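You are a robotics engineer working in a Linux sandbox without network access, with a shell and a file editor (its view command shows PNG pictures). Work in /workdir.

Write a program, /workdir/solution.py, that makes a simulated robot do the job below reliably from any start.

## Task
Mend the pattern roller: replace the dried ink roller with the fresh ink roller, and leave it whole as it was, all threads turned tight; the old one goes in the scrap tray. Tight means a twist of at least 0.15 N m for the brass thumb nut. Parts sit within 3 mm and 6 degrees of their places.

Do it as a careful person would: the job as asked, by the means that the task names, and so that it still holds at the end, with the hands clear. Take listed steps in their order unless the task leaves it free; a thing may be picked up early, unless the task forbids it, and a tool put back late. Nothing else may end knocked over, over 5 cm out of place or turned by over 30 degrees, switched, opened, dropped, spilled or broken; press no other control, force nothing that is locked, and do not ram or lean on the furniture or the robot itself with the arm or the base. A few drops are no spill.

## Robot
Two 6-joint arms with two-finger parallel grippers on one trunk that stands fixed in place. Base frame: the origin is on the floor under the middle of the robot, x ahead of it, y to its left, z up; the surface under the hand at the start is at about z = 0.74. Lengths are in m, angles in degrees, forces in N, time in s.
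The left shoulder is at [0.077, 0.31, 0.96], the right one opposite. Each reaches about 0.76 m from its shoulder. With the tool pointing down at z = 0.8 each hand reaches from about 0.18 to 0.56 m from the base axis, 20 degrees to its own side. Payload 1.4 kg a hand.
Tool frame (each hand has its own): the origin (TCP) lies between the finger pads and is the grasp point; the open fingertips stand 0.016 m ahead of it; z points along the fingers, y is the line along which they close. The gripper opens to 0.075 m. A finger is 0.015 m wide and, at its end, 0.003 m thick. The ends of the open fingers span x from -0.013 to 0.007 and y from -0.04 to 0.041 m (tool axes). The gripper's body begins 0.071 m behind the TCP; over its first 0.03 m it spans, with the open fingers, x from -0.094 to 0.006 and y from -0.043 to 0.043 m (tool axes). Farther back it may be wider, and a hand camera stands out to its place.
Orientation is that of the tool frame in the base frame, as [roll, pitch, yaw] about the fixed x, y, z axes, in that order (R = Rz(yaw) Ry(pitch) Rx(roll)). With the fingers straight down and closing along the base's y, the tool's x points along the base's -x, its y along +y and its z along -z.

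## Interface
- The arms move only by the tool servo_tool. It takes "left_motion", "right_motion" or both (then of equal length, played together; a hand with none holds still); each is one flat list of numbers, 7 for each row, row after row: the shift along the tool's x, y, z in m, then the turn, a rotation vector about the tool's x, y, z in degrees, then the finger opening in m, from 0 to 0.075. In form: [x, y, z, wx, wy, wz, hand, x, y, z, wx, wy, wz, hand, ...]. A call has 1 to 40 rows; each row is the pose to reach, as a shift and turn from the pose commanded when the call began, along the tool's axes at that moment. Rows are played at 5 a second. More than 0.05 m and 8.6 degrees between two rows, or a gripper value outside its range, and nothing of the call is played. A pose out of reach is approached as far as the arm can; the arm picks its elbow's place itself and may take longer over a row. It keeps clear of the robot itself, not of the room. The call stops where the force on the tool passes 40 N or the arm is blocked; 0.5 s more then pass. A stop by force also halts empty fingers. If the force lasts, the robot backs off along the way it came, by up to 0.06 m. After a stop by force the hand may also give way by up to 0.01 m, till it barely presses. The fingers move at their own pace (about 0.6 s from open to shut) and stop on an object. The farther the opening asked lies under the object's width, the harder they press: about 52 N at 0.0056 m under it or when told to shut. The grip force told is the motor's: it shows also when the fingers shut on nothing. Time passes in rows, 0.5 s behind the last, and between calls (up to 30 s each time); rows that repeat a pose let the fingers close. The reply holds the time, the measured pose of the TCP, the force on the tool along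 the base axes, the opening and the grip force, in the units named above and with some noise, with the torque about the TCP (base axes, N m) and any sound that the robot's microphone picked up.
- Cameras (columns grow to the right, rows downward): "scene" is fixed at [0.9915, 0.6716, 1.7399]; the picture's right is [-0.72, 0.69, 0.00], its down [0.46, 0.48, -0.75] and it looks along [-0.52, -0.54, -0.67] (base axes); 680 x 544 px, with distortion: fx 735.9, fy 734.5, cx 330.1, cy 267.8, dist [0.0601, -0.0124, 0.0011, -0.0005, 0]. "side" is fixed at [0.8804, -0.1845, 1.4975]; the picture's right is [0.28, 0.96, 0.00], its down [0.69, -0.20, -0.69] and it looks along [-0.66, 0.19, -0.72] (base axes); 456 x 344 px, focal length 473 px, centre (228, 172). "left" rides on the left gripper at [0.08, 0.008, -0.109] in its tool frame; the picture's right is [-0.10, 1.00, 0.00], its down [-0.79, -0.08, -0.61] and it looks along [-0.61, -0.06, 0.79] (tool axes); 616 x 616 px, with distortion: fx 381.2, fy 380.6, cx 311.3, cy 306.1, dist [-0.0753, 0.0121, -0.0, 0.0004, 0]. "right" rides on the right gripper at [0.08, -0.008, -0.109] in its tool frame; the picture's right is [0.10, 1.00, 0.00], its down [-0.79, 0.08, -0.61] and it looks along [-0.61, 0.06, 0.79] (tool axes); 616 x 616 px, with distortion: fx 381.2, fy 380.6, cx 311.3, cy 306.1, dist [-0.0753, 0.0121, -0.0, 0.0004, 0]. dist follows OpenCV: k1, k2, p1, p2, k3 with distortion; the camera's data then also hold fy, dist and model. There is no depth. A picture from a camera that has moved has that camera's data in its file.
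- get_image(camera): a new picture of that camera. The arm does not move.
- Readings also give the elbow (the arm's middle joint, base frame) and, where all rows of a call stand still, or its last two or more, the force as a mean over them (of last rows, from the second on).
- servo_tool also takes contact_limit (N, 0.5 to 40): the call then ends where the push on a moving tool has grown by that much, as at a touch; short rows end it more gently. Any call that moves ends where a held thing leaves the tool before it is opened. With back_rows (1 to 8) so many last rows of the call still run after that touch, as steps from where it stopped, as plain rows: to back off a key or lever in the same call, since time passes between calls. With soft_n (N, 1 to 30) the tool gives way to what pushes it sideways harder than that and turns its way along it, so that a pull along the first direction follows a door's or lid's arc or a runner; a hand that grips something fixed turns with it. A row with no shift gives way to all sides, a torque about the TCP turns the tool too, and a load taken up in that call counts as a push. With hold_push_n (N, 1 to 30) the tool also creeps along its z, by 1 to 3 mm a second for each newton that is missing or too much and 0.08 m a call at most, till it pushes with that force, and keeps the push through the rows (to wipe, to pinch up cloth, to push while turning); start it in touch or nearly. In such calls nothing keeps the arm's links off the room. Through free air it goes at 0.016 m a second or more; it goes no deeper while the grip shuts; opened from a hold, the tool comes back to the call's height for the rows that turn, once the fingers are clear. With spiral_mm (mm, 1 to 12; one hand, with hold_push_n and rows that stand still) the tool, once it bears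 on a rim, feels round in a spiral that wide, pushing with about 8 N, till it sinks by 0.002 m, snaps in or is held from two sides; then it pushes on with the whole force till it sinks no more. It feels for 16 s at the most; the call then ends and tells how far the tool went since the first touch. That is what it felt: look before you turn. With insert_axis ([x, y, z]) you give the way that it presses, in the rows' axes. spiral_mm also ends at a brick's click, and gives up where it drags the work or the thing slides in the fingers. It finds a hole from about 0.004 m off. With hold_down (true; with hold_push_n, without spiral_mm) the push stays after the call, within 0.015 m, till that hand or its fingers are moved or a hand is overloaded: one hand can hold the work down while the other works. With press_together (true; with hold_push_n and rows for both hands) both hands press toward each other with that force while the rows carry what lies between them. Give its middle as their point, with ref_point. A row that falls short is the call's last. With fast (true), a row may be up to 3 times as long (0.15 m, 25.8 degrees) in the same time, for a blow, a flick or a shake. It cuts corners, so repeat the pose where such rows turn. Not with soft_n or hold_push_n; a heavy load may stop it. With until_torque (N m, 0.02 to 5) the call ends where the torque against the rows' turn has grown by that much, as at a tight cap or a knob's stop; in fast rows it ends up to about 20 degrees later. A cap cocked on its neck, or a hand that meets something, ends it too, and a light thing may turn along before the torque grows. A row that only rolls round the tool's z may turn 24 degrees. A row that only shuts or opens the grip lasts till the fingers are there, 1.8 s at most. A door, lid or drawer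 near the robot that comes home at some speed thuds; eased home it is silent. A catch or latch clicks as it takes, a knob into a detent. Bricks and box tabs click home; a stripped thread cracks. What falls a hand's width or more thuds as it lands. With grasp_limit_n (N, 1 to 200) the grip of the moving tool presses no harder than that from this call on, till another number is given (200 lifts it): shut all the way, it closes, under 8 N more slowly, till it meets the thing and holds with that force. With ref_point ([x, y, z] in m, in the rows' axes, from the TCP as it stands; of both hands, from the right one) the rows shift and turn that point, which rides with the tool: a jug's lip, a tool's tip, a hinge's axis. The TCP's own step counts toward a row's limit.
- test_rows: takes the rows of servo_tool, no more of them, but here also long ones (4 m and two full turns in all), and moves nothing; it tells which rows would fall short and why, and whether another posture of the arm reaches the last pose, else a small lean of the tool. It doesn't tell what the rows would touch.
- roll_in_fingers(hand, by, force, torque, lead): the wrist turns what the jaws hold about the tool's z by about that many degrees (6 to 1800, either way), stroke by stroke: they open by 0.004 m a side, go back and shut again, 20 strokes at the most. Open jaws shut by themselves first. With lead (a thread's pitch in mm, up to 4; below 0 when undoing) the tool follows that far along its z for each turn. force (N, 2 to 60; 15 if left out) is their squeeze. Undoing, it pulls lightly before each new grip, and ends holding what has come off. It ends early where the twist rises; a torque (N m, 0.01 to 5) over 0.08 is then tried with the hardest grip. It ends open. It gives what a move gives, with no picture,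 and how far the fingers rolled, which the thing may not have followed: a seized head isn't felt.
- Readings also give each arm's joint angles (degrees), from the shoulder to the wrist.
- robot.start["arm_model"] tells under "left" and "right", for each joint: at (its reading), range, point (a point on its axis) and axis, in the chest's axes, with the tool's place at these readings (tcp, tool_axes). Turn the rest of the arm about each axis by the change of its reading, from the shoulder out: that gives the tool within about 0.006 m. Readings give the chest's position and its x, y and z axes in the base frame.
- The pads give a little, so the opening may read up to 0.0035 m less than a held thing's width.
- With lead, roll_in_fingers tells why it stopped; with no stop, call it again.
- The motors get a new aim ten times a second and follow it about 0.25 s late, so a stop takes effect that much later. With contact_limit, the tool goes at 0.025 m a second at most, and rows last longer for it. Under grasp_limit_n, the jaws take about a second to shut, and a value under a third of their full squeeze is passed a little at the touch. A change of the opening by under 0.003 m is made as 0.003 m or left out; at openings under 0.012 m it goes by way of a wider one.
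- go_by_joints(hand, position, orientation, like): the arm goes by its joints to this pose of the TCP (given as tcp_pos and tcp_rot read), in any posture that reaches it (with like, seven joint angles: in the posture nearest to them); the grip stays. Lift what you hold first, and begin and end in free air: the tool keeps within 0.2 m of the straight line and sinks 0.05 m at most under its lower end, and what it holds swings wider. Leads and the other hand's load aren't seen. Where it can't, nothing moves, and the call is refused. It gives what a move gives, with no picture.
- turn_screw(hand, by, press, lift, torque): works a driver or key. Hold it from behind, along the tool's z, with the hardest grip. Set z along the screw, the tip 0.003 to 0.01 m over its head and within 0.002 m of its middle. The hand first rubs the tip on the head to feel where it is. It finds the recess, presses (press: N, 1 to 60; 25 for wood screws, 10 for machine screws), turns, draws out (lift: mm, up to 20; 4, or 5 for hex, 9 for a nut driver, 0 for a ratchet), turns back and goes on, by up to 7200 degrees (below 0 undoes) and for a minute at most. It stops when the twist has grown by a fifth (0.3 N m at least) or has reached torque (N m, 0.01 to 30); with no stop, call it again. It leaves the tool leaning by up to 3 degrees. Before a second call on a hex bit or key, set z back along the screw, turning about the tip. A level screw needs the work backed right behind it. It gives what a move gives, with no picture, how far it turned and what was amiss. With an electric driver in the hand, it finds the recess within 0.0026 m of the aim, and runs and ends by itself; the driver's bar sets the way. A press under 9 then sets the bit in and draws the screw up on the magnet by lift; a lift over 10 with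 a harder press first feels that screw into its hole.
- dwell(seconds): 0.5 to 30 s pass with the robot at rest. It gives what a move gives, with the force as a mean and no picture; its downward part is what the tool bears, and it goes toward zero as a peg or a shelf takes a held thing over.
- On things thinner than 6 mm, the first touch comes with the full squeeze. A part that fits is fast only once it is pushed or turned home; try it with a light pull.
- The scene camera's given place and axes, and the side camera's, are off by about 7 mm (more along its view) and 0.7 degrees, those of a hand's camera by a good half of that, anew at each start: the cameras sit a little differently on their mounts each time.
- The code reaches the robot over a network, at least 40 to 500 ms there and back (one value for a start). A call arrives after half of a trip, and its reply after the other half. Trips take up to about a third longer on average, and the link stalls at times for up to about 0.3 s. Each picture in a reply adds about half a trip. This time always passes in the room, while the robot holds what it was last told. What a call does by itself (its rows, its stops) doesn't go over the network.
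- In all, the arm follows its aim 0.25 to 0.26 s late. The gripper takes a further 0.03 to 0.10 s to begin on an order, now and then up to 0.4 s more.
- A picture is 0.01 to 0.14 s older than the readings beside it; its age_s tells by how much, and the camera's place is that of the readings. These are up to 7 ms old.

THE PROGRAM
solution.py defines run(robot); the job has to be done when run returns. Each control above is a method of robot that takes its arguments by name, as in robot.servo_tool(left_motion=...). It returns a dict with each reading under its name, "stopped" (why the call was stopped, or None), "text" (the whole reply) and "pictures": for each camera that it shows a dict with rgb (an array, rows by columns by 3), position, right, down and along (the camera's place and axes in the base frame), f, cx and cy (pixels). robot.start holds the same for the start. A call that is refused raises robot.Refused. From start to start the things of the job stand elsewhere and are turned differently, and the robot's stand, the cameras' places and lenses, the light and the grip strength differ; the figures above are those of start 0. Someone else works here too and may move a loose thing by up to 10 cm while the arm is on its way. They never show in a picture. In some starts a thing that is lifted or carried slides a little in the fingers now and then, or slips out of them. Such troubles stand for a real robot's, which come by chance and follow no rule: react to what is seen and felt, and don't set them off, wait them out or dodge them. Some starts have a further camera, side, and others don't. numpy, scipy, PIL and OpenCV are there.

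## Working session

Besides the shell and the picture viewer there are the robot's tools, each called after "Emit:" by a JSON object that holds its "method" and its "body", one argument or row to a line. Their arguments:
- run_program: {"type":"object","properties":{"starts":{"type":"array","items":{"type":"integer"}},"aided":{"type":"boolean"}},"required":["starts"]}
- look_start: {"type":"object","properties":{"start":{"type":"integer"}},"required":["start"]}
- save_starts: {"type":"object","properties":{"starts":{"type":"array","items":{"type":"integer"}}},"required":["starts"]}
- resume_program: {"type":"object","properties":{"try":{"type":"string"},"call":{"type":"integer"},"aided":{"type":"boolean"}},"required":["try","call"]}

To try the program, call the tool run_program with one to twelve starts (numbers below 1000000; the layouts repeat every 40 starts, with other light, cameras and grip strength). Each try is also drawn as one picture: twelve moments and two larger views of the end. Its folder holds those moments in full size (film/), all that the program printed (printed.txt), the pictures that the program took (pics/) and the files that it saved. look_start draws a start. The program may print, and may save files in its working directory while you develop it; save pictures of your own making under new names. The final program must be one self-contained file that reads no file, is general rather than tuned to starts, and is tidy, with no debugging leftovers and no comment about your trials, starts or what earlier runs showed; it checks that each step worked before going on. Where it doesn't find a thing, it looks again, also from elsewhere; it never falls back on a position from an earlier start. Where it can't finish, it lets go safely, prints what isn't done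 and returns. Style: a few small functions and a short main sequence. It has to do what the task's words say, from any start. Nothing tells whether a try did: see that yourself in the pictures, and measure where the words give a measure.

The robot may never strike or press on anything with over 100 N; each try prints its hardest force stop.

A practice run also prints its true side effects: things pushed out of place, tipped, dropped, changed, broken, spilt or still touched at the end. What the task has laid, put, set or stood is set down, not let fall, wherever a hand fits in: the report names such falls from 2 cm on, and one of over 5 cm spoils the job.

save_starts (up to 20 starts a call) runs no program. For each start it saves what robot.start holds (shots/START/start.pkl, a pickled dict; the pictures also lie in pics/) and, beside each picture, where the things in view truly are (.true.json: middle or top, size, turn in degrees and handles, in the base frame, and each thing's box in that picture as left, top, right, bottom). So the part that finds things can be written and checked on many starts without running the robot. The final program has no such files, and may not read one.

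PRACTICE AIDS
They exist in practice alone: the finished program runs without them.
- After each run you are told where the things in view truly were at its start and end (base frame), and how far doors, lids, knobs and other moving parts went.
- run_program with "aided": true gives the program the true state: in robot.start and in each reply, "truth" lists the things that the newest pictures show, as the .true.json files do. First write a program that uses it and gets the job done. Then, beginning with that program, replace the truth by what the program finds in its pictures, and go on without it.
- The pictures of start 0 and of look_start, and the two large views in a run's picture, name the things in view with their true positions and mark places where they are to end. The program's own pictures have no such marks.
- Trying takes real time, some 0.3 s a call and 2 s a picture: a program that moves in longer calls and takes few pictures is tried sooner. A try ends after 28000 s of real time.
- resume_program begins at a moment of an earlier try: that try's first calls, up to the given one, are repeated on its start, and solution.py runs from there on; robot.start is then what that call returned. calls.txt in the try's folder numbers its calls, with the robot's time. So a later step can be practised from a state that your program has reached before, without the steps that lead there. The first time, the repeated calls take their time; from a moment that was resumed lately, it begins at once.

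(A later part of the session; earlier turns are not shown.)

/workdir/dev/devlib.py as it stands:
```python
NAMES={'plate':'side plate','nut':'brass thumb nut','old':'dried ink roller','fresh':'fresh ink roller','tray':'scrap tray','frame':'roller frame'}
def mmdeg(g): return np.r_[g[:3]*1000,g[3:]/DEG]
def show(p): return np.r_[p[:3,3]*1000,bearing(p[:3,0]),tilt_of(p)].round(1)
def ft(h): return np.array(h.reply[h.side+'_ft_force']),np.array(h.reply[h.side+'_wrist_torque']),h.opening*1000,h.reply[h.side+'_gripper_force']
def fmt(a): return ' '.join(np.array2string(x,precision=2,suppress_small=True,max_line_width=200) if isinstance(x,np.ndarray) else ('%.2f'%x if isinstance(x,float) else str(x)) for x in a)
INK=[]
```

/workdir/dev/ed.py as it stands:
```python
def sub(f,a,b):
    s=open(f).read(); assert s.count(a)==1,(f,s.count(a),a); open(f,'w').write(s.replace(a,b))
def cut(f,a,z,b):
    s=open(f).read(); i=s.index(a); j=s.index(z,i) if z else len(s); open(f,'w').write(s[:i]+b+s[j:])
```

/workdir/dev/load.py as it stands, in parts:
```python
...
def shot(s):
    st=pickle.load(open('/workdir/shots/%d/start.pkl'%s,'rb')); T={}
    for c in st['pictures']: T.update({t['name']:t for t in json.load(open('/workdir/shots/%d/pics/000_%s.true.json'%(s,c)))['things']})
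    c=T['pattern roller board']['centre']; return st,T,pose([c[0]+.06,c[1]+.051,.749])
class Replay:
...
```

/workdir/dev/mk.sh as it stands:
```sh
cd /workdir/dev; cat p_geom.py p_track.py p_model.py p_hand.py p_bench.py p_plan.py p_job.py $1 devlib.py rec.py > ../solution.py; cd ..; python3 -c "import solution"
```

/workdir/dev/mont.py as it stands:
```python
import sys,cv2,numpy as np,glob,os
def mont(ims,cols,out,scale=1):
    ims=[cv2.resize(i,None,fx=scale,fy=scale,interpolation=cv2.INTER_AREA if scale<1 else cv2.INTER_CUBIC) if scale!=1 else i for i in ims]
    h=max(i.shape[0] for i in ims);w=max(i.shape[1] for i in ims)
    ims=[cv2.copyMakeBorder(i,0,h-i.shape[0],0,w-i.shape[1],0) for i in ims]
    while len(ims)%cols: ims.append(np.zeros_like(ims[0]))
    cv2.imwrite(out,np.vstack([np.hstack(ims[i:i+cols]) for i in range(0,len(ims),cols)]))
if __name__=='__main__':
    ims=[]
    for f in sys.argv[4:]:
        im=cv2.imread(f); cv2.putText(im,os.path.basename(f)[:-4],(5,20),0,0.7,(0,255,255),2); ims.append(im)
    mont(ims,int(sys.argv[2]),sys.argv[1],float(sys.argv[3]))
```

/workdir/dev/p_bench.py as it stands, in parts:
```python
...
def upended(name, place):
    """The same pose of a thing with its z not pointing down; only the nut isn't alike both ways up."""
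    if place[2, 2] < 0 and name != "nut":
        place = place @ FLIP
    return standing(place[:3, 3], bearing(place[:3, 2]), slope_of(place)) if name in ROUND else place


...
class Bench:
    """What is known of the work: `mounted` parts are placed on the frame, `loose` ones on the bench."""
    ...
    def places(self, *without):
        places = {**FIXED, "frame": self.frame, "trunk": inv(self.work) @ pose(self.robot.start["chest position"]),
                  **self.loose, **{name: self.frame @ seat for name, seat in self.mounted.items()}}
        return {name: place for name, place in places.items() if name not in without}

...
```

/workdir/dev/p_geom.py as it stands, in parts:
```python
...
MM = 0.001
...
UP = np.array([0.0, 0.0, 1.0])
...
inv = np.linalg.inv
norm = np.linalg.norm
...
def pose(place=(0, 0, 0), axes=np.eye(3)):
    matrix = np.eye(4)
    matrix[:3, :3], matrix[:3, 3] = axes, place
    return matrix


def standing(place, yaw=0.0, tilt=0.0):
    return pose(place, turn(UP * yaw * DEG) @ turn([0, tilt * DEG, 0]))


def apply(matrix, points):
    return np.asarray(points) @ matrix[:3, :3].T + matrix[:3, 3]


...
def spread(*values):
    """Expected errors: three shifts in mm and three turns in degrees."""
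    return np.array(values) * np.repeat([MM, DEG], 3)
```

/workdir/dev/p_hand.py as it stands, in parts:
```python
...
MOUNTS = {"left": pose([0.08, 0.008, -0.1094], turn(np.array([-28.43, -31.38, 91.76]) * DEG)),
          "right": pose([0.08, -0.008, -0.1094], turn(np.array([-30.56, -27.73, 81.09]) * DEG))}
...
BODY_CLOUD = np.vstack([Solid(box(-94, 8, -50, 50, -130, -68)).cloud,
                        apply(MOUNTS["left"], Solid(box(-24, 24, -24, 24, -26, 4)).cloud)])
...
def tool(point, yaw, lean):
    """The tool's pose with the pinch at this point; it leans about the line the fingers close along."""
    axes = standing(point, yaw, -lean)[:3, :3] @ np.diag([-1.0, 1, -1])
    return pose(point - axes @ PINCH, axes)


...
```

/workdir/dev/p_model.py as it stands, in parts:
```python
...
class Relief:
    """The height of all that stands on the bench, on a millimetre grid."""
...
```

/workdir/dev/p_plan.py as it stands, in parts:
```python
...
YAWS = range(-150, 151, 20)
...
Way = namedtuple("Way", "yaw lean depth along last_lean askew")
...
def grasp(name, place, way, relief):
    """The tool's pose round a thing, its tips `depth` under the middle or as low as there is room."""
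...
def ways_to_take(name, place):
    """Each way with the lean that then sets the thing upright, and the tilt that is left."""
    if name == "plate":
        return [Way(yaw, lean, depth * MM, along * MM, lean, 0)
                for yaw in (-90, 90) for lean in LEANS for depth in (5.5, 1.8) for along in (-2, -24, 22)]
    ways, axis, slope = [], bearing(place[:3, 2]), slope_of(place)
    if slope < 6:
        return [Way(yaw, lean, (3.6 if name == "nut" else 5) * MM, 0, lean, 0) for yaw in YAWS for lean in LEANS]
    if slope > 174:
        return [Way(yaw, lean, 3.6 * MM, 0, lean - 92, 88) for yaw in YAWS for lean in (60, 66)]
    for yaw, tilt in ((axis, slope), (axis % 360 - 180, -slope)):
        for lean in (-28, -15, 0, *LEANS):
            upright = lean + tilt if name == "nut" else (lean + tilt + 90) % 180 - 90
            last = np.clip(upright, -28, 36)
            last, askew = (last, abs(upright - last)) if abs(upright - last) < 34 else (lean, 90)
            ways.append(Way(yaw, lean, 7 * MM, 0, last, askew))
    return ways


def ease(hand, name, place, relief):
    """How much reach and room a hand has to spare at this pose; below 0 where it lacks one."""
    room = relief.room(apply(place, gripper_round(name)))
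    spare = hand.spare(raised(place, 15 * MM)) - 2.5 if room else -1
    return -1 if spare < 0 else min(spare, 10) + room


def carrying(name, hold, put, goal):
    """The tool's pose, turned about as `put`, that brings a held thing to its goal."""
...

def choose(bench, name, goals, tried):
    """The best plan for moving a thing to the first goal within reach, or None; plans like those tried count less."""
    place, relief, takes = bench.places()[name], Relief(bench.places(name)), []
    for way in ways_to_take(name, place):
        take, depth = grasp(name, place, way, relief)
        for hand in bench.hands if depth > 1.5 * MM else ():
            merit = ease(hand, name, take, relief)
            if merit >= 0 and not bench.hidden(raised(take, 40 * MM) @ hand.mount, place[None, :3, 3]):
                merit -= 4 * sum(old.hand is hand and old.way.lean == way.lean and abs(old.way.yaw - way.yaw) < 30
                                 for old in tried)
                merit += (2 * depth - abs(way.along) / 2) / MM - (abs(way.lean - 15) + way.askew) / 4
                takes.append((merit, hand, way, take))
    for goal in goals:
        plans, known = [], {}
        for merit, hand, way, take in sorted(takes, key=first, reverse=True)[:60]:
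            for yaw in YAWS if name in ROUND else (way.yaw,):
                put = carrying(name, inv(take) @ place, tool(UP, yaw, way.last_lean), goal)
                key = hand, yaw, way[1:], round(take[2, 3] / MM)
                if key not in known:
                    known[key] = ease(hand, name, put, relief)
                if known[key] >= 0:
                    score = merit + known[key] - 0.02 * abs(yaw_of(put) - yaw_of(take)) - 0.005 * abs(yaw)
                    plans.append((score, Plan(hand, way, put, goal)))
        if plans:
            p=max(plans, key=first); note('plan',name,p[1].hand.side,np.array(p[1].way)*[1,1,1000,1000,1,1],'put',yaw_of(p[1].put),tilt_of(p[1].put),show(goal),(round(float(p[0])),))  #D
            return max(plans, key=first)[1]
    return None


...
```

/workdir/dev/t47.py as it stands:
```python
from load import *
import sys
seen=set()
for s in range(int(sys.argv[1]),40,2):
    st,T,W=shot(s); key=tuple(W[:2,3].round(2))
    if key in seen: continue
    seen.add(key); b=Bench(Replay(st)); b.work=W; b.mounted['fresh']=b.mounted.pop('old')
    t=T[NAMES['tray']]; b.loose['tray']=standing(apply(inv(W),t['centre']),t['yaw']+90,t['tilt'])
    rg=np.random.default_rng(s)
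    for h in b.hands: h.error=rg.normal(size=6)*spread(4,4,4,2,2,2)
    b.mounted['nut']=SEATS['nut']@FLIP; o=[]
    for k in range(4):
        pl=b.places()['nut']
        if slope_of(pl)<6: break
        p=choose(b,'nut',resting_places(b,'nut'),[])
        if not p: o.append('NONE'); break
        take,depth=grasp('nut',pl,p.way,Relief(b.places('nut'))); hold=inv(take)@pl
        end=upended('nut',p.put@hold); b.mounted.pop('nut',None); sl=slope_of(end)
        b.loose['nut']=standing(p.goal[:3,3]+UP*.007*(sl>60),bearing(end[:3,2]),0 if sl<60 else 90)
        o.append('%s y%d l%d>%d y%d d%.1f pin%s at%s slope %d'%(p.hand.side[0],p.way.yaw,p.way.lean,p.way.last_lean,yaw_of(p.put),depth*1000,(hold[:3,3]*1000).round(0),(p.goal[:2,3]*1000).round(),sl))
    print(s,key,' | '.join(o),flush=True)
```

```bash
cd /workdir/dev; python3 - <<'E'
from ed import *
sub('p_plan.py','''        return [Way(yaw, lean, 3.6 * MM, 0, lean - 92, 88) for yaw in YAWS for lean in (60, 66)]
''','''        return [Way(yaw, lean, 3.6 * MM, 0, lean - 90, 90) for yaw in YAWS for lean in (56, 62)]
''')
sub('p_plan.py','''def choose(bench, name, goals, tried):''','''def dead_end(bench, name, place, relief):
    """Whether a thing that lies on its side like this is out of reach for all ways to set it upright."""
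    takes = (grasp(name, place, way, relief)[0] for way in ways_to_take(name, place) if way.askew < 90)
    return all(ease(hand, name, take, relief) < 5 for take in takes for hand in bench.hands)


def choose(bench, name, goals, tried):''')
sub('p_plan.py','''                    known[key] = ease(hand, name, put, relief)
                if known[key] >= 0:
''','''                    known[key] = ease(hand, name, put, relief)
                    if known[key] >= 0 and way.askew == 90 and name != "old":
                        known[key] += 10 * (not dead_end(bench, name, upended(name, put @ inv(take) @ place), relief))
                if known[key] >= 0:
''')
E
export OMP_NUM_THREADS=1; time (python3 t47.py 0 > /tmp/o0 & python3 t47.py 1 > /tmp/o1; wait); cat /tmp/o0 /tmp/o1 | sed 's/np.float64//g'
```

```text
0 ((0.47), (0.0)) r y90 l56>-34 y110 d3.6 pin[ 4. -0. 13.] at[ -50. -110.] slope 90 | r y-70 l15>15 y-70 d7.0 pin[-1.  0. 11.] at[ -50. -110.] slope 90 | r y-70 l15>15 y-70 d7.0 pin[-1.  0. 11.] at[ -50. -110.] slope 90 | r y-70 l15>15 y-70 d7.0 pin[-1.  0. 11.] at[ -50. -110.] slope 90
2 ((0.42), (0.1)) l y-90 l56>-34 y-130 d3.6 pin[ 4. -0. 13.] at[ -50. -110.] slope 90 | l y49 l15>15 y50 d7.0 pin[-1.  0. 11.] at[ -50. -110.] slope 90 | l y49 l15>15 y50 d7.0 pin[-1.  0. 11.] at[ -50. -110.] slope 90 | l y49 l15>15 y50 d7.0 pin[-1.  0. 11.] at[ -50. -110.] slope 90
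6 ((0.52), (0.05)) r y90 l56>-34 y130 d3.6 pin[ 4. -0. 13.] at[ -50. -110.] slope 90 | r y-49 l15>15 y-50 d7.0 pin[-1.  0. 11.] at[ -50. -110.] slope 90 | r y-49 l15>15 y-50 d7.0 pin[-1.  0. 11.] at[ -50. -110.] slope 90 | r y-49 l15>15 y-50 d7.0 pin[-1.  0. 11.] at[ -50. -110.] slope 90
8 ((0.37), (0.1)) l y-90 l56>-34 y-130 d3.6 pin[ 4. -0. 13.] at[ -50. -110.] slope 90 | l y49 l15>15 y50 d7.0 pin[-1.  0. 11.] at[ -50. -110.] slope 90 | l y49 l15>15 y50 d7.0 pin[-1.  0. 11.] at[ -50. -110.] slope 90 | l y49 l15>15 y50 d7.0 pin[-1.  0. 11.] at[ -50. -110.] slope 90
10 ((0.42), (0.0)) r y90 l56>-34 y110 d3.6 pin[ 4. -0. 13.] at[ -50. -110.] slope 90 | l y-70 l15>15 y-70 d7.0 pin[-1.  0. 11.] at[ -50. -110.] slope 90 | l y-70 l15>15 y-70 d7.0 pin[-1.  0. 11.] at[ -50. -110.] slope 90 | l y-70 l15>15 y-70 d7.0 pin[-1.  0. 11.] at[ -50. -110.] slope 90
14 ((0.47), (0.1)) r y90 l56>-34 y130 d3.6 pin[ 4. -0. 13.] at[ -50. -110.] slope 90 | l y-49 l15>15 y-50 d7.0 pin[-1.  0. 11.] at[ -50. -110.] slope 90 | l y-49 l15>15 y-50 d7.0 pin[-1.  0. 11.] at[ -50. -110.] slope 90 | l y-49 l15>15 y-50 d7.0 pin[-1.  0. 11.] at[ -50. -110.] slope 90
18 ((0.37), (0.05)) r y90 l56>-34 y130 d3.6 pin[ 4. -0. 13.] at[ -50. -110.] slope 90 | l y-49 l15>15 y-50 d7.0 pin[-1.  0. 11.] at[ -50. -110.] slope 90 | l y-49 l15>15 y-50 d7.0 pin[-1.  0. 11.] at[ -50. -110.] slope 90 | l y-49 l15>15 y-50 d7.0 pin[-1.  0. 11.] at[ -50. -110.] slope 90
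22 ((0.37), (-0.05)) r y90 l56>-34 y110 d3.6 pin[ 4. -0. 13.] at[ -50. -110.] slope 90 | l y-70 l15>15 y-70 d7.0 pin[-1.  0. 11.] at[ -50. -110.] slope 90 | l y-70 l15>15 y-70 d7.0 pin[-1.  0. 11.] at[ -50. -110.] slope 90 | l y-70 l15>15 y-70 d7.0 pin[-1.  0. 11.] at[ -50. -110.] slope 90
26 ((0.47), (0.05)) r y90 l56>-34 y130 d3.6 pin[ 4. -0. 13.] at[ -50. -110.] slope 90 | l y-49 l15>15 y-50 d7.0 pin[-1.  0. 11.] at[ -50. -110.] slope 90 | l y-49 l15>15 y-50 d7.0 pin[-1.  0. 11.] at[ -50. -110.] slope 90 | l y-49 l15>15 y-50 d7.0 pin[-1.  0. 11.] at[ -50. -110.] slope 90
28 ((0.42), (0.05)) r y90 l56>-34 y110 d3.6 pin[ 4. -0. 13.] at[ -50. -110.] slope 90 | l y-70 l15>15 y-70 d7.0 pin[-1.  0. 11.] at[ -50. -110.] slope 90 | l y-70 l15>15 y-70 d7.0 pin[-1.  0. 11.] at[ -50. -110.] slope 90 | l y-70 l15>15 y-70 d7.0 pin[-1.  0. 11.] at[ -50. -110.] slope 90
30 ((0.52), (0.1)) r y-10 l56>-34 y-90 d3.6 pin[ 4.  0. 13.] at[ -50. -110.] slope 90 | r y90 l15>15 y90 d7.0 pin[-1.  0. 11.] at[ -50. -110.] slope 90 | r y90 l15>15 y90 d7.0 pin[-1.  0. 11.] at[ -50. -110.] slope 90 | r y90 l15>15 y90 d7.0 pin[-1.  0. 11.] at[ -50. -110.] slope 90
38 ((0.42), (-0.05)) r y90 l56>-34 y110 d3.6 pin[ 4. -0. 13.] at[ -50. -110.] slope 90 | r y-70 l15>15 y-70 d7.0 pin[-1.  0. 11.] at[ -50. -110.] slope 90 | r y-70 l15>15 y-70 d7.0 pin[-1.  0. 11.] at[ -50. -110.] slope 90 | r y-70 l15>15 y-70 d7.0 pin[-1.  0. 11.] at[ -50. -110.] slope 90
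1 ((0.52), (0.05)) r y90 l56>-34 y130 d3.6 pin[ 4. -0. 13.] at[ -50. -110.] slope 90 | r y-49 l15>15 y-50 d7.0 pin[-1.  0. 11.] at[ -50. -110.] slope 90 | r y-49 l15>15 y-50 d7.0 pin[-1.  0. 11.] at[ -50. -110.] slope 90 | r y-49 l15>15 y-50 d7.0 pin[-1.  0. 11.] at[ -50. -110.] slope 90
3 ((0.37), (0.05)) r y90 l56>-34 y130 d3.6 pin[ 4. -0. 13.] at[ -50. -110.] slope 90 | l y-49 l15>15 y-50 d7.0 pin[-1.  0. 11.] at[ -50. -110.] slope 90 | l y-49 l15>15 y-50 d7.0 pin[-1.  0. 11.] at[ -50. -110.] slope 90 | l y-49 l15>15 y-50 d7.0 pin[-1.  0. 11.] at[ -50. -110.] slope 90
5 ((0.42), (0.15)) l y-90 l56>-34 y-130 d3.6 pin[ 4. -0. 13.] at[ -50. -110.] slope 90 | l y49 l15>15 y50 d7.0 pin[-1.  0. 11.] at[ -50. -110.] slope 90 | l y49 l15>15 y50 d7.0 pin[-1.  0. 11.] at[ -50. -110.] slope 90 | l y49 l15>15 y50 d7.0 pin[-1.  0. 11.] at[ -50. -110.] slope 90
7 ((0.47), (0.0)) r y90 l56>-34 y110 d3.6 pin[ 4. -0. 13.] at[ -50. -110.] slope 90 | r y-70 l15>15 y-70 d7.0 pin[-1.  0. 11.] at[ -50. -110.] slope 90 | r y-70 l15>15 y-70 d7.0 pin[-1.  0. 11.] at[ -50. -110.] slope 90 | r y-70 l15>15 y-70 d7.0 pin[-1.  0. 11.] at[ -50. -110.] slope 90
9 ((0.37), (0.1)) l y-90 l56>-34 y-130 d3.6 pin[ 4. -0. 13.] at[ -50. -110.] slope 90 | l y49 l15>15 y50 d7.0 pin[-1.  0. 11.] at[ -50. -110.] slope 90 | l y49 l15>15 y50 d7.0 pin[-1.  0. 11.] at[ -50. -110.] slope 90 | l y49 l15>15 y50 d7.0 pin[-1.  0. 11.] at[ -50. -110.] slope 90
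11 ((0.47), (0.1)) r y90 l56>-34 y130 d3.6 pin[ 4. -0. 13.] at[ -50. -110.] slope 90 | l y-49 l15>15 y-50 d7.0 pin[-1.  0. 11.] at[ -50. -110.] slope 90 | l y-49 l15>15 y-50 d7.0 pin[-1.  0. 11.] at[ -50. -110.] slope 90 | l y-49 l15>15 y-50 d7.0 pin[-1.  0. 11.] at[ -50. -110.] slope 90
13 ((0.52), (0.1)) l y-90 l56>-34 y-130 d3.6 pin[ 4. -0. 13.] at[ -50. -110.] slope 90 | l y49 l15>15 y50 d7.0 pin[-1.  0. 11.] at[ -50. -110.] slope 90 | l y49 l15>15 y50 d7.0 pin[-1.  0. 11.] at[ -50. -110.] slope 90 | l y49 l15>15 y50 d7.0 pin[-1.  0. 11.] at[ -50. -110.] slope 90
17 ((0.42), (0.05)) r y90 l56>-34 y130 d3.6 pin[ 4. -0. 13.] at[ -50. -110.] slope 90 | l y-49 l15>15 y-50 d7.0 pin[-1.  0. 11.] at[ -50. -110.] slope 90 | l y-49 l15>15 y-50 d7.0 pin[-1.  0. 11.] at[ -50. -110.] slope 90 | l y-49 l15>15 y-50 d7.0 pin[-1.  0. 11.] at[ -50. -110.] slope 90
23 ((0.37), (0.0)) r y90 l56>-34 y110 d3.6 pin[ 4. -0. 13.] at[ -50. -110.] slope 90 | l y-70 l15>15 y-70 d7.0 pin[-1.  0. 11.] at[ -50. -110.] slope 90 | l y-70 l15>15 y-70 d7.0 pin[-1.  0. 11.] at[ -50. -110.] slope 90 | l y-70 l15>15 y-70 d7.0 pin[-1.  0. 11.] at[ -50. -110.] slope 90
27 ((0.47), (0.05)) r y90 l56>-34 y110 d3.6 pin[ 4. -0. 13.] at[ -50. -110.] slope 90 | l y-70 l15>15 y-70 d7.0 pin[-1.  0. 11.] at[ -50. -110.] slope 90 | l y-70 l15>15 y-70 d7.0 pin[-1.  0. 11.] at[ -50. -110.] slope 90 | l y-70 l15>15 y-70 d7.0 pin[-1.  0. 11.] at[ -50. -110.] slope 90
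real	1m9.311s
user	1m58.605s
sys	0m0.794s
```

```bash
cd /workdir/dev; python3 - <<'E'
from ed import *
sub('p_plan.py','''            last, askew = (last, abs(upright - last)) if abs(upright - last) < 34 else (lean, 90)
            ways.append(Way(yaw, lean, 7 * MM, 0, last, askew))
''','''            topples = abs(upright - last) < (50 if name == "nut" else 34)
            ways.append(Way(yaw, lean, 7 * MM, 0, *((last, abs(upright - last)) if topples else (lean, 90))))
''')
sub('p_plan.py','''                    known[key] = ease(hand, name, put, relief)
                    if known[key] >= 0 and way.askew == 90 and name != "old":
                        known[key] += 10 * (not dead_end(bench, name, upended(name, put @ inv(take) @ place), relief))
''','''                    known[key] = ease(hand, name, put, relief)
                    if known[key] >= 0 and way.askew == 90 and name != "old":
                        known[key] -= 99 * dead_end(bench, name, upended(name, put @ inv(take) @ place), relief)
''')
E
export OMP_NUM_THREADS=1; time (python3 t47.py 0 > /tmp/o0 & python3 t47.py 1 > /tmp/o1; wait); cat /tmp/o0 /tmp/o1 | sed 's/np.float64//g' | cut -c1-200
```

```text
0 ((0.47), (0.0)) r y90 l56>-34 y110 d3.6 pin[ 4. -0. 13.] at[ -50. -110.] slope 90 | r y110 l15>-28 y110 d7.0 pin[-1.  0. 11.] at[ -50. -110.] slope 46
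2 ((0.42), (0.1)) l y-90 l56>-34 y-130 d3.6 pin[ 4. -0. 13.] at[ -50. -110.] slope 90 | l y-130 l15>-28 y-130 d7.0 pin[-1.  0. 11.] at[ -50. -110.] slope 47
6 ((0.52), (0.05)) r y90 l56>-34 y130 d3.6 pin[ 4. -0. 13.] at[ -50. -110.] slope 90 | r y-49 l15>15 y-50 d7.0 pin[-1.  0. 11.] at[ -50. -110.] slope 90 | r y-49 l15>15 y-50 d7.0 pin[-1.  0. 11.] at[ 
8 ((0.37), (0.1)) l y-90 l56>-34 y-130 d3.6 pin[ 4. -0. 13.] at[ -50. -110.] slope 90 | l y-130 l15>-28 y-130 d7.0 pin[-1.  0. 11.] at[ -50. -110.] slope 47
10 ((0.42), (0.0)) r y90 l56>-34 y110 d3.6 pin[ 4. -0. 13.] at[ -50. -110.] slope 90 | r y110 l15>-28 y110 d7.0 pin[-1.  0. 11.] at[ -50. -110.] slope 46
14 ((0.47), (0.1)) r y90 l56>-34 y130 d3.6 pin[ 4. -0. 13.] at[ -50. -110.] slope 90 | r y130 l15>-28 y130 d7.0 pin[-1.  0. 11.] at[ -50. -110.] slope 47
18 ((0.37), (0.05)) r y90 l56>-34 y130 d3.6 pin[ 4. -0. 13.] at[ -50. -110.] slope 90 | r y130 l15>-28 y130 d7.0 pin[-1.  0. 11.] at[ -50. -110.] slope 47
22 ((0.37), (-0.05)) r y90 l56>-34 y110 d3.6 pin[ 4. -0. 13.] at[ -50. -110.] slope 90 | r y110 l15>-28 y110 d7.0 pin[-1.  0. 11.] at[ -50. -110.] slope 46
26 ((0.47), (0.05)) r y90 l56>-34 y130 d3.6 pin[ 4. -0. 13.] at[ -50. -110.] slope 90 | r y130 l15>-28 y130 d7.0 pin[-1.  0. 11.] at[ -50. -110.] slope 47
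28 ((0.42), (0.05)) r y90 l56>-34 y110 d3.6 pin[ 4. -0. 13.] at[ -50. -110.] slope 90 | r y110 l15>-28 y110 d7.0 pin[-1.  0. 11.] at[ -50. -110.] slope 46
30 ((0.52), (0.1)) l y-90 l62>-28 y-130 d3.6 pin[ 4.  0. 12.] at[ -50. -110.] slope 90 | l y-130 l15>-28 y-130 d7.0 pin[-1.  0. 11.] at[ -50. -110.] slope 47
38 ((0.42), (-0.05)) r y90 l56>-34 y110 d3.6 pin[ 4. -0. 13.] at[ -50. -110.] slope 90 | r y110 l15>-28 y110 d7.0 pin[-1.  0. 11.] at[ -50. -110.] slope 46
1 ((0.52), (0.05)) r y90 l56>-34 y130 d3.6 pin[ 4. -0. 13.] at[ -50. -110.] slope 90 | r y130 l15>-28 y130 d7.0 pin[-1.  0. 11.] at[ -50. -110.] slope 47
3 ((0.37), (0.05)) r y90 l56>-34 y130 d3.6 pin[ 4. -0. 13.] at[ -50. -110.] slope 90 | r y130 l15>-28 y130 d7.0 pin[-1.  0. 11.] at[ -50. -110.] slope 47
5 ((0.42), (0.15)) l y-90 l56>-34 y-130 d3.6 pin[ 4. -0. 13.] at[ -50. -110.] slope 90 | l y-130 l15>-28 y-130 d7.0 pin[-1.  0. 11.] at[ -50. -110.] slope 47
7 ((0.47), (0.0)) r y90 l56>-34 y110 d3.6 pin[ 4. -0. 13.] at[ -50. -110.] slope 90 | r y110 l15>-28 y110 d7.0 pin[-1.  0. 11.] at[ -50. -110.] slope 46
9 ((0.37), (0.1)) l y-90 l56>-34 y-130 d3.6 pin[ 4. -0. 13.] at[ -50. -110.] slope 90 | l y-130 l15>-28 y-130 d7.0 pin[-1.  0. 11.] at[ -50. -110.] slope 47
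11 ((0.47), (0.1)) r y90 l56>-34 y130 d3.6 pin[ 4. -0. 13.] at[ -50. -110.] slope 90 | r y130 l15>-28 y130 d7.0 pin[-1.  0. 11.] at[ -50. -110.] slope 47
13 ((0.52), (0.1)) l y-90 l56>-34 y-130 d3.6 pin[ 4. -0. 13.] at[ -50. -110.] slope 90 | l y-130 l15>-28 y-130 d7.0 pin[-1.  0. 11.] at[ -50. -110.] slope 47
17 ((0.42), (0.05)) r y90 l56>-34 y130 d3.6 pin[ 4. -0. 13.] at[ -50. -110.] slope 90 | r y130 l15>-28 y130 d7.0 pin[-1.  0. 11.] at[ -50. -110.] slope 47
23 ((0.37), (0.0)) r y90 l56>-34 y110 d3.6 pin[ 4. -0. 13.] at[ -50. -110.] slope 90 | r y110 l15>-28 y110 d7.0 pin[-1.  0. 11.] at[ -50. -110.] slope 46
27 ((0.47), (0.05)) r y90 l56>-34 y110 d3.6 pin[ 4. -0. 13.] at[ -50. -110.] slope 90 | r y110 l15>-28 y110 d7.0 pin[-1.  0. 11.] at[ -50. -110.] slope 46
real	0m36.908s
user	0m59.556s
sys	0m0.505s
```

```bash
cd /workdir/dev; python3 - <<'E'
from load import *
for L in(-34,-28,0,15,36,44,56,62):
    t=tool(np.zeros(3),0,L); c=t@MOUNTS['left']
    print(L,'tool z',t[:3,2],'cam at',c[:3,3]*1000,'along',c[:3,2],'elev of cam from pinch',np.degrees(np.arcsin(c[2,3]/norm(c[:3,3]))).round(),'body low',apply(t,BODY_CLOUD)[:,2].min()*1000)
E
```

```text
-34 tool z [-0.56  0.   -0.83] cam at [ -0.66   8.   143.87] along [ 0.06 -0.06 -1.  ] elev of cam from pinch 87.0 body low 12.24547185023627
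-28 tool z [-0.47  0.   -0.88] cam at [-15.7    8.   143.01] along [ 0.17 -0.06 -0.98] elev of cam from pinch 83.0 body low 24.76758310747901
0 tool z [ 0.  0. -1.] cam at [-81.    8.  118.9] along [ 0.61 -0.06 -0.79] elev of cam from pinch 56.0 body low 77.5
15 tool z [ 0.26  0.   -0.97] cam at [-109.01    8.     93.88] along [ 0.79 -0.06 -0.61] elev of cam from pinch 41.0 body low 71.78233869335173
36 tool z [ 0.59  0.   -0.81] cam at [-135.42    8.     48.58] along [ 0.96 -0.06 -0.28] elev of cam from pinch 20.0 body low 23.098101229866902
44 tool z [ 0.69  0.   -0.72] cam at [-140.86    8.     29.26] along [ 0.99 -0.06 -0.15] elev of cam from pinch 12.0 body low 3.370867894510385
56 tool z [ 0.83  0.   -0.56] cam at [-143.87    8.     -0.66] along [ 1.   -0.06  0.06] elev of cam from pinch -0.0 body low -28.10772846831792
62 tool z [ 0.88  0.   -0.47] cam at [-143.01    8.    -15.7 ] along [ 0.98 -0.06  0.17] elev of cam from pinch -6.0 body low -45.66783691736309
```

```bash
cd /workdir/dev; python3 - <<'E'
from ed import *
sub('p_plan.py','''Way(yaw, lean, 3.6 * MM, 0, lean - 90, 90) for yaw in YAWS for lean in (56, 62)]''','''Way(yaw, lean, 3.6 * MM, 0, lean + 88, 90) for yaw in range(-150, 151, 10) for lean in (-46, -52)]''')
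E
export OMP_NUM_THREADS=1; time (python3 t47.py 0 > /tmp/o0 & python3 t47.py 1 > /tmp/o1; wait); cat /tmp/o0 /tmp/o1 | sed 's/np.float64//g' | cut -c1-200
```

```text
0 ((0.47), (0.0)) r y-70 l-46>42 y-50 d3.6 pin[-4. -0. 13.] at[ -50. -110.] slope 92 | r y-49 l15>15 y-50 d7.0 pin[-1.  0. 11.] at[ -50. -110.] slope 90 | r y-49 l15>15 y-50 d7.0 pin[-1.  0. 11.] at[ 
2 ((0.42), (0.1)) r y-60 l-46>42 y-29 d3.6 pin[-4. -0. 13.] at[ -50. -110.] slope 92 | l y-29 l15>15 y-29 d7.0 pin[-1.  0. 11.] at[ -50. -110.] slope 90 | l y-29 l15>15 y-29 d7.0 pin[-1.  0. 11.] at[ 
6 ((0.52), (0.05)) r y-80 l-46>42 y-50 d3.6 pin[-4.  0. 13.] at[ -50. -110.] slope 92 | r y-49 l15>15 y-50 d7.0 pin[-1.  0. 11.] at[ -50. -110.] slope 90 | r y-49 l15>15 y-50 d7.0 pin[-1.  0. 11.] at[
8 ((0.37), (0.1)) r y-50 l-46>42 y-29 d3.6 pin[-4. -0. 13.] at[ -50. -110.] slope 92 | l y-29 l15>15 y-29 d7.0 pin[-1.  0. 11.] at[ -50. -110.] slope 90 | l y-29 l15>15 y-29 d7.0 pin[-1.  0. 11.] at[ 
10 ((0.42), (0.0)) r y-60 l-46>42 y-50 d3.6 pin[-4. -0. 13.] at[ -50. -110.] slope 92 | l y-49 l15>15 y-50 d7.0 pin[-1.  0. 11.] at[ -50. -110.] slope 90 | l y-49 l15>15 y-50 d7.0 pin[-1.  0. 11.] at[
14 ((0.47), (0.1)) r y-70 l-46>42 y-50 d3.6 pin[-4. -0. 13.] at[ -50. -110.] slope 92 | r y130 l15>-28 y130 d7.0 pin[-1.  0. 11.] at[ -50. -110.] slope 47
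18 ((0.37), (0.05)) r y-50 l-46>42 y-29 d3.6 pin[-4. -0. 13.] at[ -50. -110.] slope 92 | l y-29 l15>15 y-29 d7.0 pin[-1.  0. 11.] at[ -50. -110.] slope 90 | l y-29 l15>15 y-29 d7.0 pin[-1.  0. 11.] at
22 ((0.37), (-0.05)) r y-50 l-46>42 y-50 d3.6 pin[-4. -0. 13.] at[ -50. -110.] slope 92 | l y-49 l15>15 y-50 d7.0 pin[-1.  0. 11.] at[ -50. -110.] slope 90 | l y-49 l15>15 y-50 d7.0 pin[-1.  0. 11.] a
26 ((0.47), (0.05)) r y-70 l-46>42 y-50 d3.6 pin[-4. -0. 13.] at[ -50. -110.] slope 92 | r y130 l15>-28 y130 d7.0 pin[-1.  0. 11.] at[ -50. -110.] slope 47
28 ((0.42), (0.05)) r y-60 l-46>42 y-50 d3.6 pin[-4. -0. 13.] at[ -50. -110.] slope 92 | r y130 l15>-28 y130 d7.0 pin[-1.  0. 11.] at[ -50. -110.] slope 47
30 ((0.52), (0.1)) l y-130 l-46>42 y-70 d3.6 pin[-4.  0. 13.] at[ -50. -110.] slope 92 | r y110 l22>-28 y130 d7.0 pin[-0.  0. 11.] at[ -50. -110.] slope 40
38 ((0.42), (-0.05)) r y-60 l-46>42 y-50 d3.6 pin[-4. -0. 13.] at[ -50. -110.] slope 92 | r y-49 l15>15 y-50 d7.0 pin[-1.  0. 11.] at[ -50. -110.] slope 90 | r y-49 l15>15 y-50 d7.0 pin[-1.  0. 11.] a
1 ((0.52), (0.05)) r y-80 l-46>42 y-50 d3.6 pin[-4.  0. 13.] at[ -50. -110.] slope 92 | r y130 l15>-28 y130 d7.0 pin[-1.  0. 11.] at[ -50. -110.] slope 47
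3 ((0.37), (0.05)) r y-50 l-46>42 y-29 d3.6 pin[-4. -0. 13.] at[ -50. -110.] slope 92 | l y-29 l15>15 y-29 d7.0 pin[-1.  0. 11.] at[ -50. -110.] slope 90 | l y-29 l15>15 y-29 d7.0 pin[-1.  0. 11.] at[
5 ((0.42), (0.15)) l y60 l-46>42 y29 d3.6 pin[-4.  0. 13.] at[ -50. -110.] slope 92 | l y29 l15>15 y29 d7.0 pin[-1.  0. 11.] at[ -50. -110.] slope 90 | l y29 l15>15 y29 d7.0 pin[-1. -0. 11.] at[ -50. 
7 ((0.47), (0.0)) r y-70 l-46>42 y-50 d3.6 pin[-4. -0. 13.] at[ -50. -110.] slope 92 | r y-49 l15>15 y-50 d7.0 pin[-1.  0. 11.] at[ -50. -110.] slope 90 | r y-49 l15>15 y-50 d7.0 pin[-1.  0. 11.] at[ 
9 ((0.37), (0.1)) r y-50 l-46>42 y-29 d3.6 pin[-4. -0. 13.] at[ -50. -110.] slope 92 | l y-29 l15>15 y-29 d7.0 pin[-1.  0. 11.] at[ -50. -110.] slope 90 | l y-29 l15>15 y-29 d7.0 pin[-1.  0. 11.] at[ 
11 ((0.47), (0.1)) r y-70 l-46>42 y-50 d3.6 pin[-4. -0. 13.] at[ -50. -110.] slope 92 | r y130 l15>-28 y130 d7.0 pin[-1.  0. 11.] at[ -50. -110.] slope 47
13 ((0.52), (0.1)) l y90 l-46>42 y50 d3.6 pin[-4.  0. 13.] at[ -50. -110.] slope 92 | l y-130 l15>-28 y-130 d7.0 pin[-1.  0. 11.] at[ -50. -110.] slope 47
17 ((0.42), (0.05)) r y-60 l-46>42 y-50 d3.6 pin[-4. -0. 13.] at[ -50. -110.] slope 92 | r y130 l15>-28 y130 d7.0 pin[-1.  0. 11.] at[ -50. -110.] slope 47
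23 ((0.37), (0.0)) r y-50 l-46>42 y-29 d3.6 pin[-4. -0. 13.] at[ -50. -110.] slope 92 | l y-29 l15>15 y-29 d7.0 pin[-1.  0. 11.] at[ -50. -110.] slope 90 | l y-29 l15>15 y-29 d7.0 pin[-1.  0. 11.] at[
27 ((0.47), (0.05)) r y-70 l-46>42 y-50 d3.6 pin[-4. -0. 13.] at[ -50. -110.] slope 92 | l y-49 l15>15 y-50 d7.0 pin[-1.  0. 11.] at[ -50. -110.] slope 90 | l y-49 l15>15 y-50 d7.0 pin[-1.  0. 11.] at
real	1m7.241s
user	1m52.577s
sys	0m0.610s
```

```bash
cd /workdir/dev; python3 - <<'E'
from ed import *
sub('p_plan.py','''                merit += (2 * depth - abs(way.along) / 2) / MM - (abs(way.lean - 15) + way.askew) / 4
''','''                merit += (2 * depth - abs(way.along) / 2) / MM - abs(way.lean - 15) / 4 - way.askew / 2
''')
E
export OMP_NUM_THREADS=1; time (python3 t47.py 0 > /tmp/o0 & python3 t47.py 1 > /tmp/o1; wait); cat /tmp/o0 /tmp/o1 | sed 's/np.float64//g; s/pin\[[^]]*\]//g' | cut -c1-200
```

```text
0 ((0.47), (0.0)) r y-70 l-46>42 y-50 d3.6  at[ -50. -110.] slope 92 | r y-49 l15>15 y-50 d7.0  at[ -50. -110.] slope 90 | r y-49 l15>15 y-50 d7.0  at[ -50. -110.] slope 90 | r y-49 l15>15 y-50 d7.0  
2 ((0.42), (0.1)) r y-60 l-46>42 y-29 d3.6  at[ -50. -110.] slope 92 | l y-29 l15>15 y-29 d7.0  at[ -50. -110.] slope 90 | l y-29 l15>15 y-29 d7.0  at[ -50. -110.] slope 90 | l y-29 l15>15 y-29 d7.0  
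6 ((0.52), (0.05)) r y-80 l-46>42 y-50 d3.6  at[ -50. -110.] slope 92 | r y-49 l15>15 y-50 d7.0  at[ -50. -110.] slope 90 | r y-49 l15>15 y-50 d7.0  at[ -50. -110.] slope 90 | r y-49 l15>15 y-50 d7.0 
8 ((0.37), (0.1)) r y-50 l-46>42 y-29 d3.6  at[ -50. -110.] slope 92 | l y-29 l15>15 y-29 d7.0  at[ -50. -110.] slope 90 | l y-29 l15>15 y-29 d7.0  at[ -50. -110.] slope 90 | l y-29 l15>15 y-29 d7.0  
10 ((0.42), (0.0)) r y-60 l-46>42 y-50 d3.6  at[ -50. -110.] slope 92 | l y-49 l15>15 y-50 d7.0  at[ -50. -110.] slope 90 | l y-49 l15>15 y-50 d7.0  at[ -50. -110.] slope 90 | l y-49 l15>15 y-50 d7.0 
14 ((0.47), (0.1)) r y-70 l-46>42 y-50 d3.6  at[ -50. -110.] slope 92 | r y130 l15>-28 y130 d7.0  at[ -50. -110.] slope 47
18 ((0.37), (0.05)) r y-50 l-46>42 y-29 d3.6  at[ -50. -110.] slope 92 | l y-29 l15>15 y-29 d7.0  at[ -50. -110.] slope 90 | l y-29 l15>15 y-29 d7.0  at[ -50. -110.] slope 90 | l y-29 l15>15 y-29 d7.0
22 ((0.37), (-0.05)) r y-50 l-46>42 y-50 d3.6  at[ -50. -110.] slope 92 | l y-49 l15>15 y-50 d7.0  at[ -50. -110.] slope 90 | l y-49 l15>15 y-50 d7.0  at[ -50. -110.] slope 90 | l y-49 l15>15 y-50 d7.
26 ((0.47), (0.05)) r y-70 l-46>42 y-50 d3.6  at[ -50. -110.] slope 92 | r y130 l15>-28 y130 d7.0  at[ -50. -110.] slope 47
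28 ((0.42), (0.05)) r y-60 l-46>42 y-50 d3.6  at[ -50. -110.] slope 92 | r y130 l15>-28 y130 d7.0  at[ -50. -110.] slope 47
30 ((0.52), (0.1)) l y-130 l-46>42 y-70 d3.6  at[ -50. -110.] slope 92 | r y110 l29>-28 y130 d7.0  at[ -50. -110.] slope 33
38 ((0.42), (-0.05)) r y-60 l-46>42 y-50 d3.6  at[ -50. -110.] slope 92 | r y-49 l15>15 y-50 d7.0  at[ -50. -110.] slope 90 | r y-49 l15>15 y-50 d7.0  at[ -50. -110.] slope 90 | r y-49 l15>15 y-50 d7.
1 ((0.52), (0.05)) r y-80 l-46>42 y-50 d3.6  at[ -50. -110.] slope 92 | r y130 l15>-28 y130 d7.0  at[ -50. -110.] slope 47
3 ((0.37), (0.05)) r y-50 l-46>42 y-29 d3.6  at[ -50. -110.] slope 92 | l y-29 l15>15 y-29 d7.0  at[ -50. -110.] slope 90 | l y-29 l15>15 y-29 d7.0  at[ -50. -110.] slope 90 | l y-29 l15>15 y-29 d7.0 
5 ((0.42), (0.15)) l y60 l-46>42 y29 d3.6  at[ -50. -110.] slope 92 | l y29 l15>15 y29 d7.0  at[ -50. -110.] slope 90 | l y29 l15>15 y29 d7.0  at[ -50. -110.] slope 90 | l y29 l15>15 y29 d7.0  at[ -50
7 ((0.47), (0.0)) r y-70 l-46>42 y-50 d3.6  at[ -50. -110.] slope 92 | r y-49 l15>15 y-50 d7.0  at[ -50. -110.] slope 90 | r y-49 l15>15 y-50 d7.0  at[ -50. -110.] slope 90 | r y-49 l15>15 y-50 d7.0  
9 ((0.37), (0.1)) r y-50 l-46>42 y-29 d3.6  at[ -50. -110.] slope 92 | l y-29 l15>15 y-29 d7.0  at[ -50. -110.] slope 90 | l y-29 l15>15 y-29 d7.0  at[ -50. -110.] slope 90 | l y-29 l15>15 y-29 d7.0  
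11 ((0.47), (0.1)) r y-70 l-46>42 y-50 d3.6  at[ -50. -110.] slope 92 | r y130 l15>-28 y130 d7.0  at[ -50. -110.] slope 47
13 ((0.52), (0.1)) l y90 l-46>42 y50 d3.6  at[ -50. -110.] slope 92 | l y-130 l15>-28 y-130 d7.0  at[ -50. -110.] slope 47
17 ((0.42), (0.05)) r y-60 l-46>42 y-50 d3.6  at[ -50. -110.] slope 92 | r y130 l15>-28 y130 d7.0  at[ -50. -110.] slope 47
23 ((0.37), (0.0)) r y-50 l-46>42 y-29 d3.6  at[ -50. -110.] slope 92 | l y-29 l15>15 y-29 d7.0  at[ -50. -110.] slope 90 | l y-29 l15>15 y-29 d7.0  at[ -50. -110.] slope 90 | l y-29 l15>15 y-29 d7.0 
27 ((0.47), (0.05)) r y-70 l-46>42 y-50 d3.6  at[ -50. -110.] slope 92 | l y-49 l15>15 y-50 d7.0  at[ -50. -110.] slope 90 | l y-49 l15>15 y-50 d7.0  at[ -50. -110.] slope 90 | l y-49 l15>15 y-50 d7.0
real	1m5.904s
user	1m52.758s
sys	0m0.732s
```

```bash
cd /workdir/dev; python3 - <<'E'
from load import *
s=2; st,T,W=shot(s); b=Bench(Replay(st)); b.work=W; b.mounted['fresh']=b.mounted.pop('old')
t=T[NAMES['tray']]; b.loose['tray']=standing(apply(inv(W),t['centre']),t['yaw']+90,t['tilt'])
rg=np.random.default_rng(s)
for h in b.hands: h.error=rg.normal(size=6)*spread(4,4,4,2,2,2)
b.mounted.pop('nut'); pl=b.loose['nut']=standing([-.05,-.11,.012],-29,90); relief=Relief(b.places('nut'))
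for way in ways_to_take('nut',pl):
    take,depth=grasp('nut',pl,way,relief)
    print(np.array(way),depth*1000,[round(ease(h,'nut',take,relief)) for h in b.hands])
    if way.askew<90:
        for h in b.hands: print('    ',h.side,[round(ease(h,'nut',carrying('nut',inv(take)@pl,tool(UP,y,way.last_lean),pose([-.05,-.11,.005])),relief)) for y in YAWS])
E
```

```text
[-29.   -28.     0.01   0.    36.    26.  ] -9.869575504442434 [-1, 15]
     left [-1, -1, -1, -1, 18, 18, 18, 18, 18, 18, 13, -1, -1, -1, -1, -1]
     right [-1, -1, -1, -1, -1, 17, 18, 18, 18, 18, 18, 18, 18, -1, -1, -1]
[-29.   -15.     0.01   0.    36.    39.  ] -2.7024160709846026 [-1, 15]
     left [-1, -1, -1, -1, 18, 18, 18, 18, 18, 18, 14, -1, -1, -1, -1, -1]
     right [-1, -1, -1, -1, -1, 18, 18, 18, 18, 18, 18, 18, 18, 13, -1, -1]
[-29.     0.     0.01   0.     0.    90.  ] 7.0 [13, 13]
[-29.    15.     0.01   0.    15.    90.  ] 7.0 [18, 18]
[-29.    22.     0.01   0.    22.    90.  ] 7.0 [18, 18]
[-29.    29.     0.01   0.    29.    90.  ] 7.0 [18, 18]
[-29.    36.     0.01   0.    36.    90.  ] 7.0 [18, 18]
[151.   -28.     0.01   0.   -28.    90.  ] 7.0 [-1, 16]
[151.   -15.     0.01   0.   -15.    90.  ] 7.0 [-1, 11]
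[151.     0.     0.01   0.     0.    90.  ] 7.0 [-1, -1]
[151.    15.     0.01   0.   -28.    47.  ] 7.0 [-1, -1]
     left [18, 18, -1, -1, -1, -1, -1, -1, -1, -1, -1, -1, -1, -1, -1, -1]
     right [-1, -1, -1, -1, 11, -1, -1, -1, -1, -1, -1, -1, -1, 18, 18, 17]
[151.    22.     0.01   0.   -28.    40.  ] 7.0 [-1, -1]
     left [18, 18, -1, -1, -1, -1, -1, -1, -1, -1, -1, -1, -1, -1, -1, -1]
     right [-1, -1, -1, -1, 11, -1, -1, -1, -1, -1, -1, -1, -1, 18, 18, 18]
[151.    29.     0.01   0.   -28.    33.  ] 7.0 [-1, -1]
     left [18, 18, -1, -1, -1, -1, -1, -1, -1, -1, -1, -1, -1, -1, -1, -1]
     right [-1, -1, -1, -1, 11, -1, -1, -1, -1, -1, -1, -1, -1, 18, 18, 18]
[151.    36.     0.01   0.   -28.    26.  ] 5.790904819034881 [-1, -1]
     left [18, 18, -1, -1, -1, -1, -1, -1, -1, -1, -1, -1, -1, -1, -1, -1]
     right [-1, -1, -1, -1, 11, -1, -1, -1, -1, -1, -1, -1, -1, 18, 18, 18]
```

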